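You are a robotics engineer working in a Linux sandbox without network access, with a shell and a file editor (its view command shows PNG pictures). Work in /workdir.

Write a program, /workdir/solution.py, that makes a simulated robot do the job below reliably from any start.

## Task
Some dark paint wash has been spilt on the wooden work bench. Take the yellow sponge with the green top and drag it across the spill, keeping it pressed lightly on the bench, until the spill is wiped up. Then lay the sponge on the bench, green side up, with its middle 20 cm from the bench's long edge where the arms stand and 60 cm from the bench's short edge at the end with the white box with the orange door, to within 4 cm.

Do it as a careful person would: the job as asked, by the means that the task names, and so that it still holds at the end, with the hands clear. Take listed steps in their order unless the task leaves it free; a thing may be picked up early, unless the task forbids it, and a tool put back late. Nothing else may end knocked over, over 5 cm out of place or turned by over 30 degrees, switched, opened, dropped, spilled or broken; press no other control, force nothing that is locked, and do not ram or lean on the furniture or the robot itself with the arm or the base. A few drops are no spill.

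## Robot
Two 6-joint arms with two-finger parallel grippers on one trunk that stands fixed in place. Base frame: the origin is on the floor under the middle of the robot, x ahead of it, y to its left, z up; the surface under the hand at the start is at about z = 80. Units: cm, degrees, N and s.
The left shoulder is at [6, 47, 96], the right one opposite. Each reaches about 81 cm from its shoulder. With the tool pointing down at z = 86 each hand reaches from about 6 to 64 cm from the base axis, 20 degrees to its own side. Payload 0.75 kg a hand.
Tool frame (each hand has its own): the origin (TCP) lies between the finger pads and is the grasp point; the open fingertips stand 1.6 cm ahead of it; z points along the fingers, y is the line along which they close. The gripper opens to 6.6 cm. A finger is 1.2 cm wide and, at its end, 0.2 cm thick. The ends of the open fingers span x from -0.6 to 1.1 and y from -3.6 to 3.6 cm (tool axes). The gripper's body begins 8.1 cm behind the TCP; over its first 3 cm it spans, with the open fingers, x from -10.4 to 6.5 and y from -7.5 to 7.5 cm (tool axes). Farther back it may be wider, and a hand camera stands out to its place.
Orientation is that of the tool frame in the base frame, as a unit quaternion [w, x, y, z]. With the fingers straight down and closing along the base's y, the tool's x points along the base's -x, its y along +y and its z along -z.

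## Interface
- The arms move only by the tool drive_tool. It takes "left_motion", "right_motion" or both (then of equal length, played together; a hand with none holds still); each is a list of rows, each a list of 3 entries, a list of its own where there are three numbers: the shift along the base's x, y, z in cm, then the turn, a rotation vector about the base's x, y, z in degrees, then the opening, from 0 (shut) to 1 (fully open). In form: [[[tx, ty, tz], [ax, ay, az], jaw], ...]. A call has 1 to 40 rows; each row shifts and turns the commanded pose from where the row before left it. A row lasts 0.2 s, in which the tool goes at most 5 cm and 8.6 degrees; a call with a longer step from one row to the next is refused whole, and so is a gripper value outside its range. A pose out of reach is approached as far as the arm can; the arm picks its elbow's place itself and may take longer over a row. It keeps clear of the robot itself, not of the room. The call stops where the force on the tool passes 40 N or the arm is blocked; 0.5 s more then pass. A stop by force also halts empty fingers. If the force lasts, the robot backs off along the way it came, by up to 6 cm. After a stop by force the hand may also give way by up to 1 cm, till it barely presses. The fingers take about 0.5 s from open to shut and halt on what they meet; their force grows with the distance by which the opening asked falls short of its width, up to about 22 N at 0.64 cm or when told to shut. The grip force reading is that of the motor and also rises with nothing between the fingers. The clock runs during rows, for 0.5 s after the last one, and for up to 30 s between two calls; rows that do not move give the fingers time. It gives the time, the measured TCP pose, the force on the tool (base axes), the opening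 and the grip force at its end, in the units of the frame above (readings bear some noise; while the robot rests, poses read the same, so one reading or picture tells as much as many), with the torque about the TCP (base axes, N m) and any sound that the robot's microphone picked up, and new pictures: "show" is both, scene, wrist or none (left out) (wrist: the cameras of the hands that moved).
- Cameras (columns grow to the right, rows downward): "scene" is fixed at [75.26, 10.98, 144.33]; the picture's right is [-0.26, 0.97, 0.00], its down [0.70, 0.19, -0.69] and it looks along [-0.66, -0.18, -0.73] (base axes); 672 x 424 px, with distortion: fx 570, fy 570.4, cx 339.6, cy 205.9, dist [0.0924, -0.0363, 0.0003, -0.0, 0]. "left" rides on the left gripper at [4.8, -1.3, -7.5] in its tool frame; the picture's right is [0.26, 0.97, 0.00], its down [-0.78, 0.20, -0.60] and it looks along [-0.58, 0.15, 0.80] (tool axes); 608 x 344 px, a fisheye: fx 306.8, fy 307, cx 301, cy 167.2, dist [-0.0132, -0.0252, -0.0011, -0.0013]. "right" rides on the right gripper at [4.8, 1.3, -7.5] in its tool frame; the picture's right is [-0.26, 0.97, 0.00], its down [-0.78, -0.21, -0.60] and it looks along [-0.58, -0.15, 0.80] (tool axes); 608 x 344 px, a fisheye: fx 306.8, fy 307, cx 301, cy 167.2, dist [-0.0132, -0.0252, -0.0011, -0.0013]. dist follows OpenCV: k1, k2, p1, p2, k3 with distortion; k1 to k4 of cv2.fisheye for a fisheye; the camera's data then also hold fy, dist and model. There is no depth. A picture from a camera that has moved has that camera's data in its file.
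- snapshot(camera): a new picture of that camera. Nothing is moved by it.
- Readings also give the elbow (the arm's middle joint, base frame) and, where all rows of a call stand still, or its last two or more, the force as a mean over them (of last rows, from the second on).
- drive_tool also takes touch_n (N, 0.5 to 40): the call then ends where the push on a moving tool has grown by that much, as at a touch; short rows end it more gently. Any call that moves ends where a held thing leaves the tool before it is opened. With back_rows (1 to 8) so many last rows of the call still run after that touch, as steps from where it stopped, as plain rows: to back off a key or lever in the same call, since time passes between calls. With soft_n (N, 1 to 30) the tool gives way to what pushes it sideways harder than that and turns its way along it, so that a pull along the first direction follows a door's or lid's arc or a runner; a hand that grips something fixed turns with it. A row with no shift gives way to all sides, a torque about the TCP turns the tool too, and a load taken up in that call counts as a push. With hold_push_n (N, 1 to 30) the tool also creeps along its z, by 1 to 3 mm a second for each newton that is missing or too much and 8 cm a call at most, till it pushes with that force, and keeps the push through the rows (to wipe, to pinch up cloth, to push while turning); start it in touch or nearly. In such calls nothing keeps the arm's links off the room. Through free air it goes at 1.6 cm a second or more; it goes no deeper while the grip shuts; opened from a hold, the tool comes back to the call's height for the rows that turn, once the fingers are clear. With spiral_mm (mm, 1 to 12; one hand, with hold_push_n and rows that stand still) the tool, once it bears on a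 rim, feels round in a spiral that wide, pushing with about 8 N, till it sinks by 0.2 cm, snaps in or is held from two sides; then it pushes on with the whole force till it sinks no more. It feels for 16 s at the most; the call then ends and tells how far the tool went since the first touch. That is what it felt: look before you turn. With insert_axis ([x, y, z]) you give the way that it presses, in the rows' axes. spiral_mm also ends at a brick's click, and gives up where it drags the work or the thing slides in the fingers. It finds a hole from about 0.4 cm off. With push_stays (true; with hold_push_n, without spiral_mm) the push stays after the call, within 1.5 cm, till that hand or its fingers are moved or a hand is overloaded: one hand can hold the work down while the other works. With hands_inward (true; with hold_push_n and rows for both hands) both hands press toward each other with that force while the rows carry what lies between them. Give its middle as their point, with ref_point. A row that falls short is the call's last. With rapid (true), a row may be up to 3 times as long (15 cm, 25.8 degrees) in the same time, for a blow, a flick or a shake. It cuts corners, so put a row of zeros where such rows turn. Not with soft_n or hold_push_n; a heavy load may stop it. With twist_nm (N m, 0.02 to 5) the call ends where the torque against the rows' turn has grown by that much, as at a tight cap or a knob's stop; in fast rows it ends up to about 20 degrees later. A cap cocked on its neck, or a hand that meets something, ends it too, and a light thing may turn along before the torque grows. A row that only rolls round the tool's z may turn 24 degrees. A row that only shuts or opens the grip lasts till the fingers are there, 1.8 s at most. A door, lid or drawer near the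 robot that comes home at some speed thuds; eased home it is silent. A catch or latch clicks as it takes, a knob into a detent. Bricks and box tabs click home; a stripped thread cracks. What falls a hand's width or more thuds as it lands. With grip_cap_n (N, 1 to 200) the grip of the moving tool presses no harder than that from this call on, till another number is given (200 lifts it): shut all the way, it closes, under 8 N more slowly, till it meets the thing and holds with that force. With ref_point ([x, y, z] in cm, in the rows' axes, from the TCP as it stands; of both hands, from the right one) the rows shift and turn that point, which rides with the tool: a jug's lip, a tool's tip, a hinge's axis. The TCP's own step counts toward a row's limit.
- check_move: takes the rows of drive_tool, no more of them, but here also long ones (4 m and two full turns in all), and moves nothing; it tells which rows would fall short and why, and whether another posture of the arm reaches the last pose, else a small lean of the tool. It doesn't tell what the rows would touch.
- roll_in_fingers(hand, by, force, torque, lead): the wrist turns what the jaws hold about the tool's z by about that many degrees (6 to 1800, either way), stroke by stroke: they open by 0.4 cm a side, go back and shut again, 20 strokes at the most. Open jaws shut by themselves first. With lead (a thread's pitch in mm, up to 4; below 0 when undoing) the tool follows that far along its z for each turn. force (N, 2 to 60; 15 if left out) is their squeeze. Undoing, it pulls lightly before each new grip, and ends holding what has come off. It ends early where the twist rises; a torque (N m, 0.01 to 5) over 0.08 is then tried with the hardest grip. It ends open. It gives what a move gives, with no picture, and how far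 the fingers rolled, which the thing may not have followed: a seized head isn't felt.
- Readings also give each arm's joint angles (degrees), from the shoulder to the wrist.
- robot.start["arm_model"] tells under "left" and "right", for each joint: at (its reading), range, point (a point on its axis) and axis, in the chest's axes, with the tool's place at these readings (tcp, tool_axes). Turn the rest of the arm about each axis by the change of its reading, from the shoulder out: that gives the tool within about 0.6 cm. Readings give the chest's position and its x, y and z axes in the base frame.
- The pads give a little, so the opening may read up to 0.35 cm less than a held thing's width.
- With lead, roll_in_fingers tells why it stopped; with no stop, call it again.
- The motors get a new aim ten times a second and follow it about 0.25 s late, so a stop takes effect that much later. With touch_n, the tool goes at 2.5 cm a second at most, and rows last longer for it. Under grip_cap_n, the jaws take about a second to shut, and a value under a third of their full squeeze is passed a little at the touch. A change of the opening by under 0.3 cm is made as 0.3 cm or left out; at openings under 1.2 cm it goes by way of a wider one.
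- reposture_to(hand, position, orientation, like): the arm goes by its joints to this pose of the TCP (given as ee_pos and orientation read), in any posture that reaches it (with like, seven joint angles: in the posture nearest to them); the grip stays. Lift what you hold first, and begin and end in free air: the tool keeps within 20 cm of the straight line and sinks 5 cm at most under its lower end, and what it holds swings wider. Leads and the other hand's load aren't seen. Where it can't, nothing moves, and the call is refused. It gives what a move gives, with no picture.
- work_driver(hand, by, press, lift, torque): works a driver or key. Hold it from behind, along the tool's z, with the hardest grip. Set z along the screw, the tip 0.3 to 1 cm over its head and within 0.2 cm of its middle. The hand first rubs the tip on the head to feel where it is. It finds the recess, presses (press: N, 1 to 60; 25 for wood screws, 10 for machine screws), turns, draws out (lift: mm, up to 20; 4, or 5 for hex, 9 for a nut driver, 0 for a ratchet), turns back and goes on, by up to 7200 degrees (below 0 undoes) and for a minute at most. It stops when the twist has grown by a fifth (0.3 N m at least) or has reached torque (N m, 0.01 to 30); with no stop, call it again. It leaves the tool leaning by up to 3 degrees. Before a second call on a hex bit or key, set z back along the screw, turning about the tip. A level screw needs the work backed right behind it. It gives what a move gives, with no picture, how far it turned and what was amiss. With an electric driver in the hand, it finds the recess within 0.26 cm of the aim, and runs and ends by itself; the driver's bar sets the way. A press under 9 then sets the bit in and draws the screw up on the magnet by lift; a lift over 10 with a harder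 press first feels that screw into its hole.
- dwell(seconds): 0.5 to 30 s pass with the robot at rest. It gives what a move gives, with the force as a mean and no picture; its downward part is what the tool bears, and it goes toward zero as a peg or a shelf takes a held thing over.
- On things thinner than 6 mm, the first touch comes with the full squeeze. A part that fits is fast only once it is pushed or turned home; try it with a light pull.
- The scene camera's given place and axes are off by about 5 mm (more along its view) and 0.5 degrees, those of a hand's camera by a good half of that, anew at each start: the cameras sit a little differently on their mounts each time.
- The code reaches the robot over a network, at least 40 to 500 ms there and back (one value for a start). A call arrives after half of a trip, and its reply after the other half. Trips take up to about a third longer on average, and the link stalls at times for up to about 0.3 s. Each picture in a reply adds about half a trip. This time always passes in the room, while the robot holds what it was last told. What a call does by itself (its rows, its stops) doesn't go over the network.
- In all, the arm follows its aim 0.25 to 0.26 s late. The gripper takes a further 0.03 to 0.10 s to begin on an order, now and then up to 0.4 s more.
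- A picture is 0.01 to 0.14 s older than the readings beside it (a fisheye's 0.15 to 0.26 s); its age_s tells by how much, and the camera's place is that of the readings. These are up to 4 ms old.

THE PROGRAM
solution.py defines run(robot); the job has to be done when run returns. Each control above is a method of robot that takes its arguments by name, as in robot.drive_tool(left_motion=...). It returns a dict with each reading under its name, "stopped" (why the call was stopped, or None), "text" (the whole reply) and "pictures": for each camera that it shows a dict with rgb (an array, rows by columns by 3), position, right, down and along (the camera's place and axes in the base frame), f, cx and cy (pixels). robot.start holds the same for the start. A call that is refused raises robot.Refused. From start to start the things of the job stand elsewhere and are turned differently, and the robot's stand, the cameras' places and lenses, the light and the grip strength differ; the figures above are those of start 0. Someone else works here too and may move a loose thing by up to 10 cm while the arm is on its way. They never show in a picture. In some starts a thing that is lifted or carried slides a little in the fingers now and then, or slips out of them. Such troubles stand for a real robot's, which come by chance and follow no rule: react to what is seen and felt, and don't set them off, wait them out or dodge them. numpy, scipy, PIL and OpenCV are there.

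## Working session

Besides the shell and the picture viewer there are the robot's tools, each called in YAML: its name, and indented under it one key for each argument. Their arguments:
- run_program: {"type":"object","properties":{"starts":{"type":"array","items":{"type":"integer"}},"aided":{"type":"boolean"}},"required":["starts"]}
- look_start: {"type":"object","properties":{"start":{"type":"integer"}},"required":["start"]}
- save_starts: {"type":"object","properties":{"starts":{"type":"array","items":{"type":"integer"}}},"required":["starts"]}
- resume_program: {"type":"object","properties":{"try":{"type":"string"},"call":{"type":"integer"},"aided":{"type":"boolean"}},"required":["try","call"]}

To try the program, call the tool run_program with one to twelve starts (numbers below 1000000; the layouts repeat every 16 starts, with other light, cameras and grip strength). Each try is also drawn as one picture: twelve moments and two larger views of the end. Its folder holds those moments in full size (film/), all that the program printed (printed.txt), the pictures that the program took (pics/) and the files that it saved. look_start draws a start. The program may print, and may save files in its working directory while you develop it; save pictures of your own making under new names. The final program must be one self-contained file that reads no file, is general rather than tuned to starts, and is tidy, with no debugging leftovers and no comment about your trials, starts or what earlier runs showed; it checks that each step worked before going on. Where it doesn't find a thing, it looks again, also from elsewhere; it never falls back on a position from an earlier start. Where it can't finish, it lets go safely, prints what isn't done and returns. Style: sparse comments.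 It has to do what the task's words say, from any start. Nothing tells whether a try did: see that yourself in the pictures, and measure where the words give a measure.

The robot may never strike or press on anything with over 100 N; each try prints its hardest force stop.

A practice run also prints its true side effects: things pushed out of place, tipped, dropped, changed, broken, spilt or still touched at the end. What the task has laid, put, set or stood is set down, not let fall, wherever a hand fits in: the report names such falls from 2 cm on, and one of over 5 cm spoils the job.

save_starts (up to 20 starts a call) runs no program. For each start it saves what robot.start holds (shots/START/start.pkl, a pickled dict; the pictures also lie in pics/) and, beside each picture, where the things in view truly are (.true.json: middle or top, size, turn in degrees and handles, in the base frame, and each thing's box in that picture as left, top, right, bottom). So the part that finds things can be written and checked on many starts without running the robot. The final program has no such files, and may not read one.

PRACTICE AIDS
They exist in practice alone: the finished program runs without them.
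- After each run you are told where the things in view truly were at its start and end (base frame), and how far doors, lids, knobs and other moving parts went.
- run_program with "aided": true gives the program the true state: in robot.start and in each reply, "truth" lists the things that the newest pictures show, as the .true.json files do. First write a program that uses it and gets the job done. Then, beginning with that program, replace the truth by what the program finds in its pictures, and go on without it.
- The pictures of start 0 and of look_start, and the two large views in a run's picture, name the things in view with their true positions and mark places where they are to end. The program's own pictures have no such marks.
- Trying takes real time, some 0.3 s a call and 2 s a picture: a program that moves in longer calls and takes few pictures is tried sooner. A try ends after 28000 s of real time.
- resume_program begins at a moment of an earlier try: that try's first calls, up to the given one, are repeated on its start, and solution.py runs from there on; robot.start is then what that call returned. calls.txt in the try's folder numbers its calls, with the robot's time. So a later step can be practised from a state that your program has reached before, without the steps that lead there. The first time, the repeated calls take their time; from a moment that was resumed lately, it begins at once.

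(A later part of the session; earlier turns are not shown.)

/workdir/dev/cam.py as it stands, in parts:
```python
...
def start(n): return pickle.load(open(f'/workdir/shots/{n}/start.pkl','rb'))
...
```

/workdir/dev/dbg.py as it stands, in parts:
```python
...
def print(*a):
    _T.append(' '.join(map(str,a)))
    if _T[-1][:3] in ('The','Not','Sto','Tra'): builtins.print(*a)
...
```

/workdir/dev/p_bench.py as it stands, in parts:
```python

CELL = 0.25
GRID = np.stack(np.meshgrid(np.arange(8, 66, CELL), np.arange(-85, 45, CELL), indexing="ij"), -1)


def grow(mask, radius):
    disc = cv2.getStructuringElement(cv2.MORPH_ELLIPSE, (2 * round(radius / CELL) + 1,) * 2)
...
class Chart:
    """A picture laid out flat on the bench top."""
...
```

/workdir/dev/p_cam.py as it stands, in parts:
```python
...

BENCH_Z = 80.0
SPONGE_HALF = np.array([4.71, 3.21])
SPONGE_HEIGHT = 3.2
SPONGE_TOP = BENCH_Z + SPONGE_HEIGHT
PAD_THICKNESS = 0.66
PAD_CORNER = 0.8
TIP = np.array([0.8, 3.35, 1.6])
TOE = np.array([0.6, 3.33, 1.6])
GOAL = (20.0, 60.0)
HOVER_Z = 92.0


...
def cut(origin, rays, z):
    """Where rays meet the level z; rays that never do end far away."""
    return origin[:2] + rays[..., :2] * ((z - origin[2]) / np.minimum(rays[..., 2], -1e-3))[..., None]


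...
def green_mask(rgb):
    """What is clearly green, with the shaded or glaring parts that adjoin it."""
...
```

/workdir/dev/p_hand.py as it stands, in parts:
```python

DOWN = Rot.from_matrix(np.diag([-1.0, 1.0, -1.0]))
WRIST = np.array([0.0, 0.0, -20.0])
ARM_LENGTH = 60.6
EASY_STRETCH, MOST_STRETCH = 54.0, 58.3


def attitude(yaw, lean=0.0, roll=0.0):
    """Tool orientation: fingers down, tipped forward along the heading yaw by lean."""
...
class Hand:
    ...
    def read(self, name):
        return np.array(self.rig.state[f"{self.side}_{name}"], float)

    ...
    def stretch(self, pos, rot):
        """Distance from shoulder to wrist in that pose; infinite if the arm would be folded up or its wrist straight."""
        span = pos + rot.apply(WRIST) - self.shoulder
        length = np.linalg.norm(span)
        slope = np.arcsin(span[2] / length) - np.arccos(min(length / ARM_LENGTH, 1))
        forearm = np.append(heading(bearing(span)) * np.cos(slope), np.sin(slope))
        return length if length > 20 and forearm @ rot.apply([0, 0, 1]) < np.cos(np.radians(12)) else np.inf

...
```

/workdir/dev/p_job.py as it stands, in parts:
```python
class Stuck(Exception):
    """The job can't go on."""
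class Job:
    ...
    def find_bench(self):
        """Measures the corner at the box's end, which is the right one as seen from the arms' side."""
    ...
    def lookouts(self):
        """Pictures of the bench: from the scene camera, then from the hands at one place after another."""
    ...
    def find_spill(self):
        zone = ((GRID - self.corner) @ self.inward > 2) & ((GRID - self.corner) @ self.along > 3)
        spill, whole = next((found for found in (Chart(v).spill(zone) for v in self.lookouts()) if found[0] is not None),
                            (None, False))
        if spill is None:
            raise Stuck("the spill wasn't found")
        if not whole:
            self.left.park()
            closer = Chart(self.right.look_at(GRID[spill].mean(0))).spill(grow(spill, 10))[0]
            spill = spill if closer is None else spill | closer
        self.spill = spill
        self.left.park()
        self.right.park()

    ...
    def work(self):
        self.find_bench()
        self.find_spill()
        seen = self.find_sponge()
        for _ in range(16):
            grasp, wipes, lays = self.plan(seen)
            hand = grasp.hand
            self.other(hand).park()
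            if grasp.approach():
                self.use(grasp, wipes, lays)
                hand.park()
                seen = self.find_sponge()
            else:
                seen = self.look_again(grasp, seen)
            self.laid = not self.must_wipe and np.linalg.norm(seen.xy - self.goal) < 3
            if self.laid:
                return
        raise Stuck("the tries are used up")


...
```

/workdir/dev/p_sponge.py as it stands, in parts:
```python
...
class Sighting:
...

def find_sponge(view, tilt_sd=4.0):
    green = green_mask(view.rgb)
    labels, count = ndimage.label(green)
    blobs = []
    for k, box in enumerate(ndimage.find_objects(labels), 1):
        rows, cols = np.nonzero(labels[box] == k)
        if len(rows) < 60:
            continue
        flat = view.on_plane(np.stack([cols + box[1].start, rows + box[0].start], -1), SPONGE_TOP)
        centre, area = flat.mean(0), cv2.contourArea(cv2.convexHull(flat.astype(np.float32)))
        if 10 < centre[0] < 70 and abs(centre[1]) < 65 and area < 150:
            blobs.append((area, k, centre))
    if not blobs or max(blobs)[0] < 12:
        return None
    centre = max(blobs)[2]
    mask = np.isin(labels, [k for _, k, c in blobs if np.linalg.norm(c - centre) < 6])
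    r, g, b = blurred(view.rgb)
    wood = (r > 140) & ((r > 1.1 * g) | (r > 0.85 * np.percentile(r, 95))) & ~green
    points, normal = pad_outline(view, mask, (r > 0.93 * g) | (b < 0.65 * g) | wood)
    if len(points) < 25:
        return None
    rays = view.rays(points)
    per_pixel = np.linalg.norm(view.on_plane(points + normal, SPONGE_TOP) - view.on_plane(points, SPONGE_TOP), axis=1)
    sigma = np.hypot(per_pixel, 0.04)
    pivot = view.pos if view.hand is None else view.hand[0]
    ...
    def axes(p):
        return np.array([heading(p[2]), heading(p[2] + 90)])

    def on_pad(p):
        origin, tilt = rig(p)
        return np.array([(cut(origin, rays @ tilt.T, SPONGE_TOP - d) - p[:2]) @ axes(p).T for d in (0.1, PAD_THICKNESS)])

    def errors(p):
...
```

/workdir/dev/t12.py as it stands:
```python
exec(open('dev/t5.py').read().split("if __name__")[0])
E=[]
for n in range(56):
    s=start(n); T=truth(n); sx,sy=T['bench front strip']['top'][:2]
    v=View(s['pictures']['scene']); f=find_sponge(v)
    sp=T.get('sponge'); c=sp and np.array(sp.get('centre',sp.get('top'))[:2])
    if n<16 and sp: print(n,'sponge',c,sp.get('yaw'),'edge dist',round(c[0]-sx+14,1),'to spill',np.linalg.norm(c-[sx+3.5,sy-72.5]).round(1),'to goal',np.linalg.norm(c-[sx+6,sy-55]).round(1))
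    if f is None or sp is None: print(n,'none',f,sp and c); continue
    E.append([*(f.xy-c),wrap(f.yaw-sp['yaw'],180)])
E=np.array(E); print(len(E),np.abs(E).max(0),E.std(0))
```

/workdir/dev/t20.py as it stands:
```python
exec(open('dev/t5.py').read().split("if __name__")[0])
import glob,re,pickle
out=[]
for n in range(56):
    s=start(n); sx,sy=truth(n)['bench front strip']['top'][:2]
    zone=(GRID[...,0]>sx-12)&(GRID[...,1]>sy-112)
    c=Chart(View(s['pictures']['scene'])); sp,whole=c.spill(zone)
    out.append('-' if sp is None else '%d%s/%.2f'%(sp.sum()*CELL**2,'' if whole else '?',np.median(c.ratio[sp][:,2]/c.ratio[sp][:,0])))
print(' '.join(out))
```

View /workdir/dev/m.jpg

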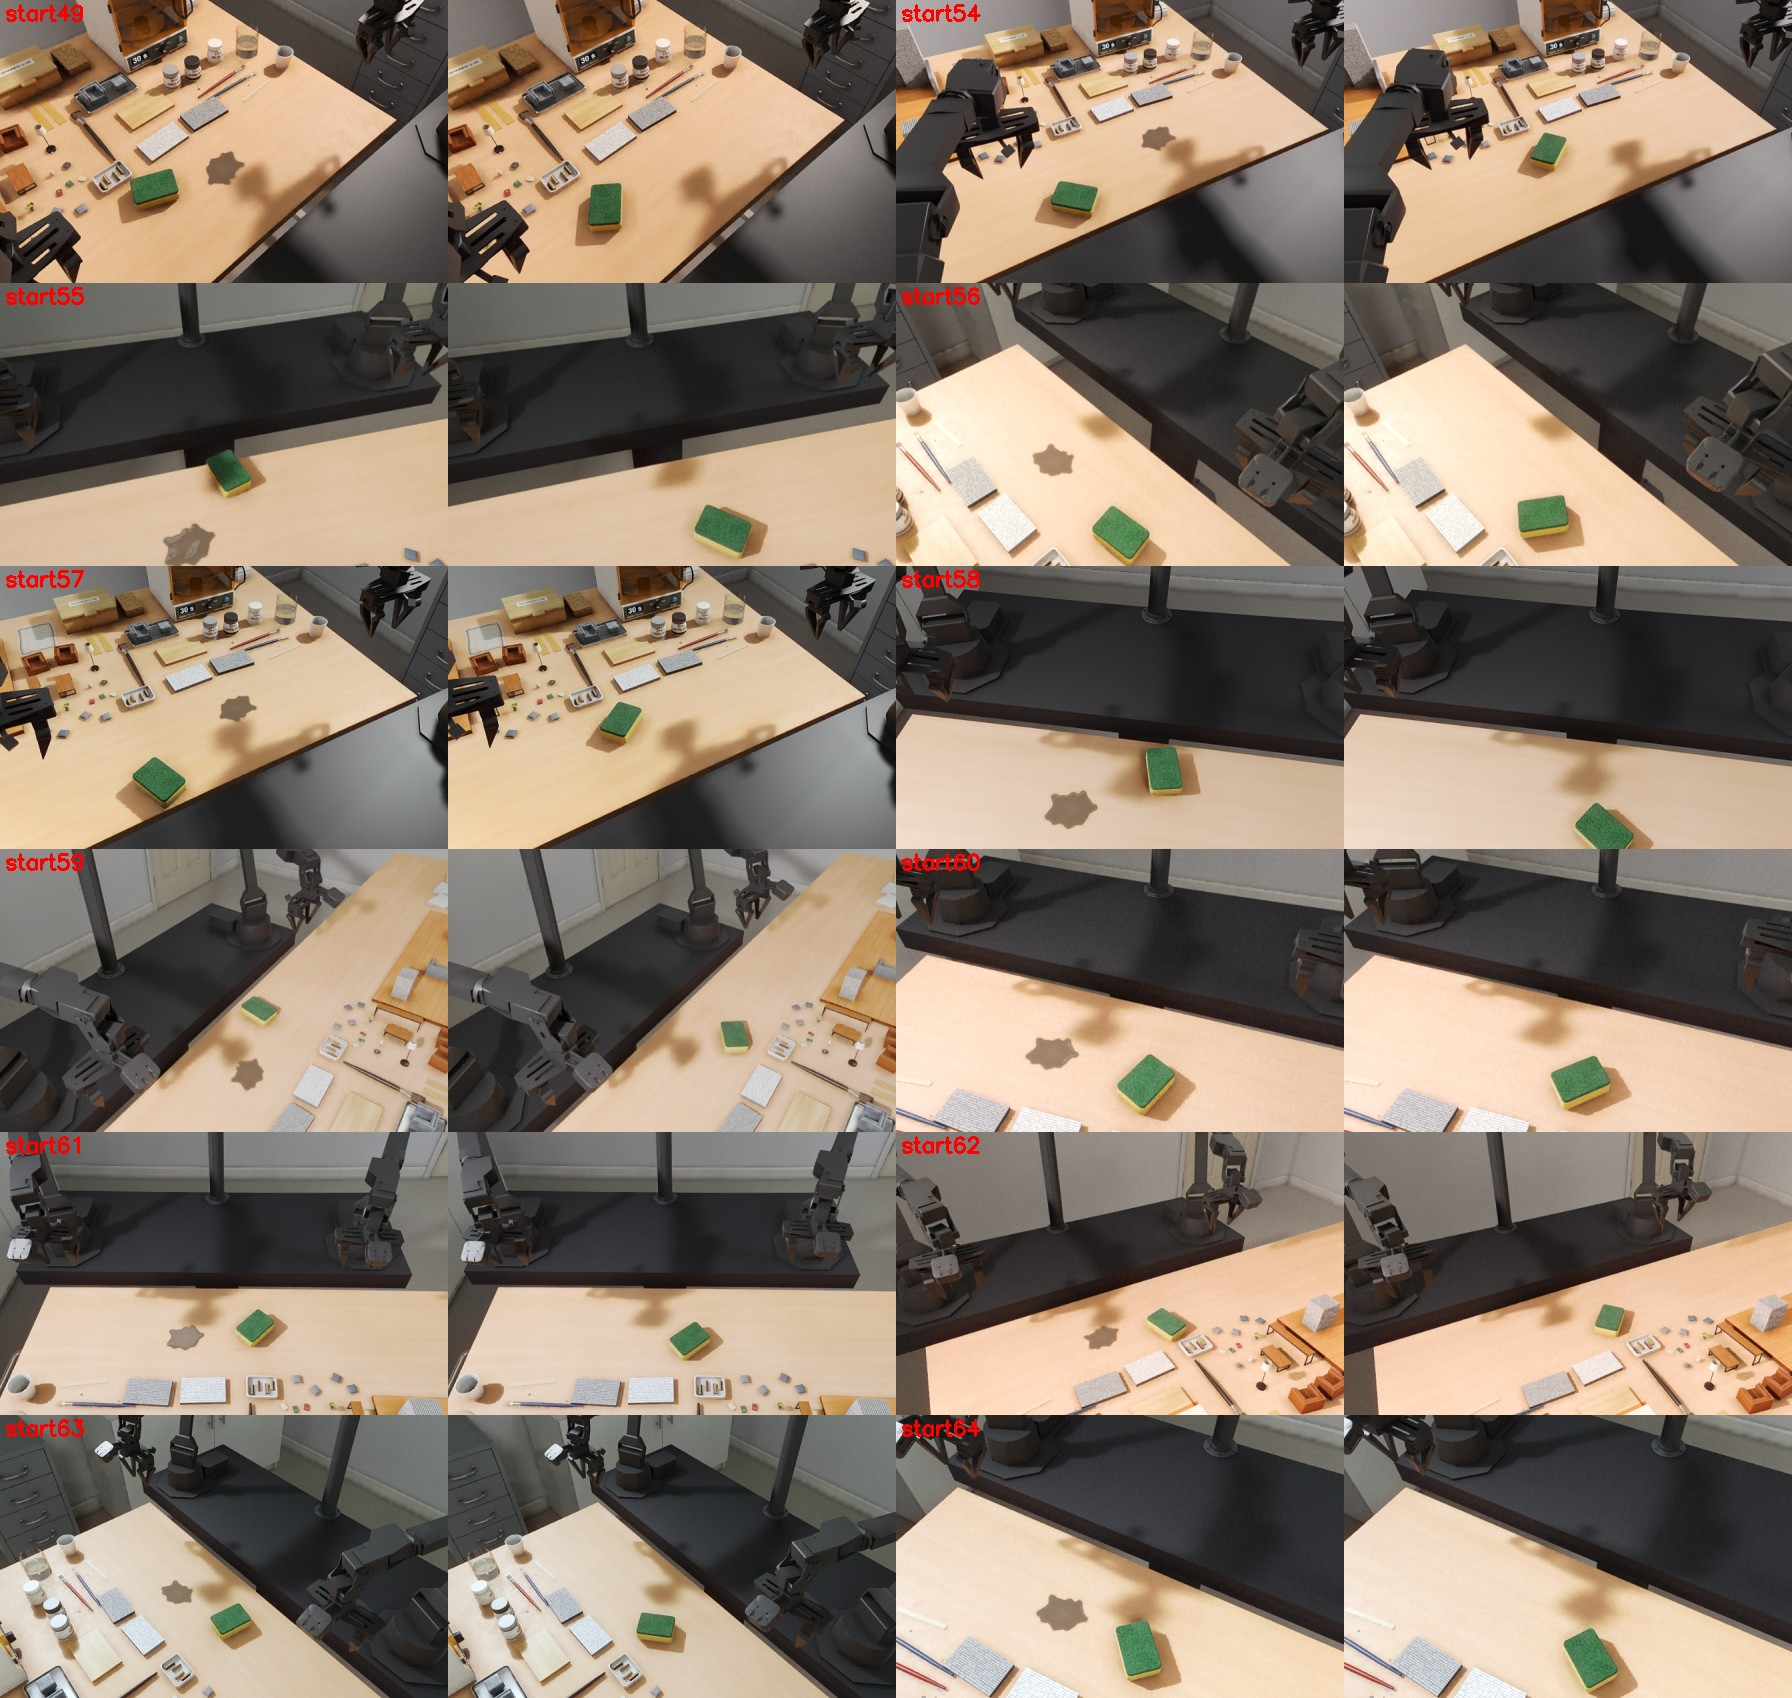

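```bash
cd /workdir; cat > dev/t21.py <<'E'
import glob,re,numpy as np
G={0:(41,5),4:(41,5),10:(41,5),7:(46,5),1:(41,15),2:(41,15),6:(41,15),8:(46,15)}
R=[]
for f in sorted(glob.glob('runs/01[357]*/trace.txt')+glob.glob('runs/02[1-9]*/trace.txt')):
    t=open(f).read()
    if 'The sponge lies at' not in t: continue
    n=int(re.search(r'start(\d+)',f).group(1)); tg=np.array(G.get(n%16,(41,10)))
    goal=np.array(re.search(r'< find_bench.*array\(\[\s*([-\d.]+)\s*,\s*([-\d.]+)\s*\]\)\)',t).groups(),float)
    S=re.findall(r'see (\w+) \(\[([-\d.]+), ([-\d.]+)\].*truth \(\[([-\d.]+), ([-\d.]+)',t)
    if not S: continue
    last=np.array(S[-1][1:3],float); tr=np.array(S[-1][3:],float); hand=np.array([s for s in S if s[0]=='hand'][-1][1:3],float)
    R.append([np.linalg.norm(tr-tg),np.linalg.norm(last-goal),np.linalg.norm(hand-goal),np.linalg.norm((last-goal)-(tr-tg)),np.linalg.norm((hand-goal)-(tr-tg)),np.linalg.norm(np.array([last[0],hand[1]])-goal-(tr-tg))])
R=np.array(R); np.set_printoptions(precision=2,suppress=True)
print(len(R),'true | seen scene | seen hand | meas.err scene | meas.err hand | mixed'); print(np.percentile(R,[50,90,100],0))
E
python dev/t21.py
```

```text
58 true | seen scene | seen hand | meas.err scene | meas.err hand | mixed
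[[0.99 0.77 0.21 0.81 1.03 0.95]
 [1.62 1.39 0.49 1.57 1.58 1.41]
 [4.66 1.76 0.75 3.12 4.46 4.33]]
```

```bash
cd /workdir; sed -i 's/    R.append(\[np.linalg.norm(tr-tg)/    if np.linalg.norm(tr-tg)>1.9: print(f,tr,tg,goal)\n    R.append([np.linalg.norm(tr-tg)/' dev/t21.py; python dev/t21.py; sed -i 's/np.linalg.norm(seen.xy - self.goal) < 3$/np.linalg.norm(seen.xy - self.goal) < 2.5/' dev/p_job.py; grep -n "self.goal) <" dev/p_job.py; cat dev/build.sh; sh dev/build.sh; python -m pyflakes solution.py 2>&1 | head; awk 'length>120' solution.py | wc -l; head -5 solution.py; wc -l solution.py
```

```text
runs/013_start23/trace.txt [46.7  3.1] [46  5] [46.3   3.31]
runs/015_start26/trace.txt [43.2  5.4] [41  5] [42.71  4.97]
runs/015_start28/trace.txt [42.8  5.7] [41 10] [42.41  5.71]
runs/015_start29/trace.txt [39.4  8.6] [41 10] [39.62  9.32]
runs/015_start31/trace.txt [39.8  7.4] [41 10] [40.2   8.49]
58 true | seen scene | seen hand | meas.err scene | meas.err hand | mixed
[[0.99 0.77 0.21 0.81 1.03 0.95]
 [1.62 1.39 0.49 1.57 1.58 1.41]
 [4.66 1.76 0.75 3.12 4.46 4.33]]
210:            self.laid = not self.must_wipe and np.linalg.norm(seen.xy - self.goal) < 2.5
#!/bin/sh
cd /workdir; cat dev/p_cam.py dev/p_sponge.py dev/p_bench.py dev/p_hand.py dev/p_grasp.py dev/p_job.py ${1:+dev/dbg.py} > solution.py; python -c "import solution"
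python3.13: No module named pyflakes
3
from itertools import product

import cv2
import numpy as np
from scipy import ndimage
845 solution.py
```

```bash
cd /workdir; mkdir -p dev/bak5; cp dev/p_*.py dev/bak5/; python - <<'E'
def sub(p,a,b):
    s=open(p).read(); assert s.count(a)==1,(p,a,s.count(a)); open(p,'w').write(s.replace(a,b))
sub('dev/p_cam.py','from itertools import product\n','"""Wipes up the spilt paint wash with the sponge, then lays the sponge at its place. Units: cm, degrees, N."""\nfrom itertools import product\n')
sub('dev/p_cam.py','''BENCH_Z = 80.0
SPONGE_HALF = np.array([4.71, 3.21])
SPONGE_HEIGHT = 3.2
SPONGE_TOP = BENCH_Z + SPONGE_HEIGHT
PAD_THICKNESS = 0.66
PAD_CORNER = 0.8
TIP = np.array([0.8, 3.35, 1.6])
TOE = np.array([0.6, 3.33, 1.6])
GOAL = (20.0, 60.0)
HOVER_Z = 92.0
''','''GOAL = (20.0, 60.0)  # from the bench's long edge and from its short edge
BENCH_Z = 80.0
HOVER_Z = 92.0
CELL = 0.25
GRID = np.stack(np.meshgrid(np.arange(8, 66, CELL), np.arange(-85, 45, CELL), indexing="ij"), -1)

SPONGE_HALF = np.array([4.71, 3.21])
SPONGE_TOP = BENCH_Z + 3.2
PAD_THICKNESS, PAD_CORNER = 0.66, 0.8

# In tool axes: the corner of an open finger that its camera sees, the point of it that touches, and the wrist.
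TIP = np.array([0.8, 3.35, 1.6])
TOE = np.array([0.6, 3.33, 1.6])
WRIST = np.array([0.0, 0.0, -20.0])
DOWN = Rot.from_matrix(np.diag([-1.0, 1.0, -1.0]))
ARM_LENGTH, EASY_STRETCH, MOST_STRETCH = 60.6, 54.0, 58.3
''')
sub('dev/p_bench.py','''CELL = 0.25
GRID = np.stack(np.meshgrid(np.arange(8, 66, CELL), np.arange(-85, 45, CELL), indexing="ij"), -1)


''','')
sub('dev/p_hand.py','''DOWN = Rot.from_matrix(np.diag([-1.0, 1.0, -1.0]))
WRIST = np.array([0.0, 0.0, -20.0])
ARM_LENGTH = 60.6
EASY_STRETCH, MOST_STRETCH = 54.0, 58.3


''','')
sub('dev/p_sponge.py','''        return np.array([(cut(origin, rays @ tilt.T, SPONGE_TOP - d) - p[:2]) @ axes(p).T for d in (0.1, PAD_THICKNESS)])
''','''        hits = np.array([cut(origin, rays @ tilt.T, SPONGE_TOP - depth) for depth in (0.1, PAD_THICKNESS)])
        return (hits - p[:2]) @ axes(p).T
''')
sub('dev/p_sponge.py','''def find_sponge(view, tilt_sd=4.0):
    green = green_mask(view.rgb)
    labels, count = ndimage.label(green)
    blobs = []
''','''def find_pad(view, green):
    """The part of the green mask that is the sponge's pad."""
    labels, _ = ndimage.label(green)
    blobs = []
''')
sub('dev/p_sponge.py','''    mask = np.isin(labels, [k for _, k, c in blobs if np.linalg.norm(c - centre) < 6])
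''','''    return np.isin(labels, [k for _, k, c in blobs if np.linalg.norm(c - centre) < 6])


def find_sponge(view, tilt_sd=4.0):
    """Fits the pad's outline with the sponge's x, y and yaw, and with the camera's rise and tilt."""
    green = green_mask(view.rgb)
    mask = find_pad(view, green)
    if mask is None:
        return None
''')
sub('dev/p_hand.py','''"""Distance from shoulder to wrist in that pose; infinite if the arm would be folded up or its wrist straight."""''','''"""From shoulder to wrist in that pose; infinite if the arm would be folded up or its wrist straight."""''')
sub('dev/p_job.py','''        spill, whole = next((found for found in (Chart(v).spill(zone) for v in self.lookouts()) if found[0] is not None),
                            (None, False))
        if spill is None:
            raise Stuck("the spill wasn't found")
''','''        for view in self.lookouts():
            spill, whole = Chart(view).spill(zone)
            if spill is not None:
                break
        else:
            raise Stuck("the spill wasn't found")
''')
E
sh dev/build.sh; awk 'length>120' solution.py; grep -n "SPONGE_HEIGHT" solution.py; python dev/t12.py | tail -3; python dev/t20.py; python - <<'E'
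import ast,re
src=open('/workdir/solution.py').read(); t=ast.parse(src)
names=[n.name for n in ast.walk(t) if isinstance(n,(ast.FunctionDef,ast.ClassDef))]+[x.id for n in t.body if isinstance(n,ast.Assign) for x in ast.walk(n.targets[0]) if isinstance(x,ast.Name)]
print('unused:',[n for n in set(names) if len(re.findall(r'\b'+n+r'\b',src))<2])
print(re.findall(r'.*\b(?:truth|open\(|pickle|trial|debug).*',src))
E
```

```text
14 sponge [44.  10.3] -164.0 edge dist 23.0 to spill 18.6 to goal 3.0
15 sponge [34.5 11.6] -10.0 edge dist 13.5 to spill 19.5 to goal 6.7
56 [1.58 1.7  0.82] [0.51 0.47 0.39]
53/0.86 53/0.88 52/0.85 49/0.81 49/0.82 45/0.83 50/0.83 49/0.84 51/0.86 51/0.83 47?/0.83 51/0.84 53/0.86 51/0.85 50/0.86 48/0.81 50/0.84 52/0.98 52/1.02 52/0.86 53/0.87 46?/0.83 47/0.85 52/0.99 52/0.87 53/0.97 39?/0.96 46?/0.93 49/0.83 48/0.86 51?/0.82 51/0.84 53/0.84 52/0.84 52/0.99 53?/0.90 50/0.85 45/0.86 50/0.81 51/0.85 52/0.85 50?/1.00 52?/0.86 52/0.86 53/1.01 51/0.94 51/0.84 54/1.00 49?/0.86 52/0.85 53/0.87 49?/0.85 54/0.84 45?/0.93 51/0.85 52?/0.89
unused: []
[]
```

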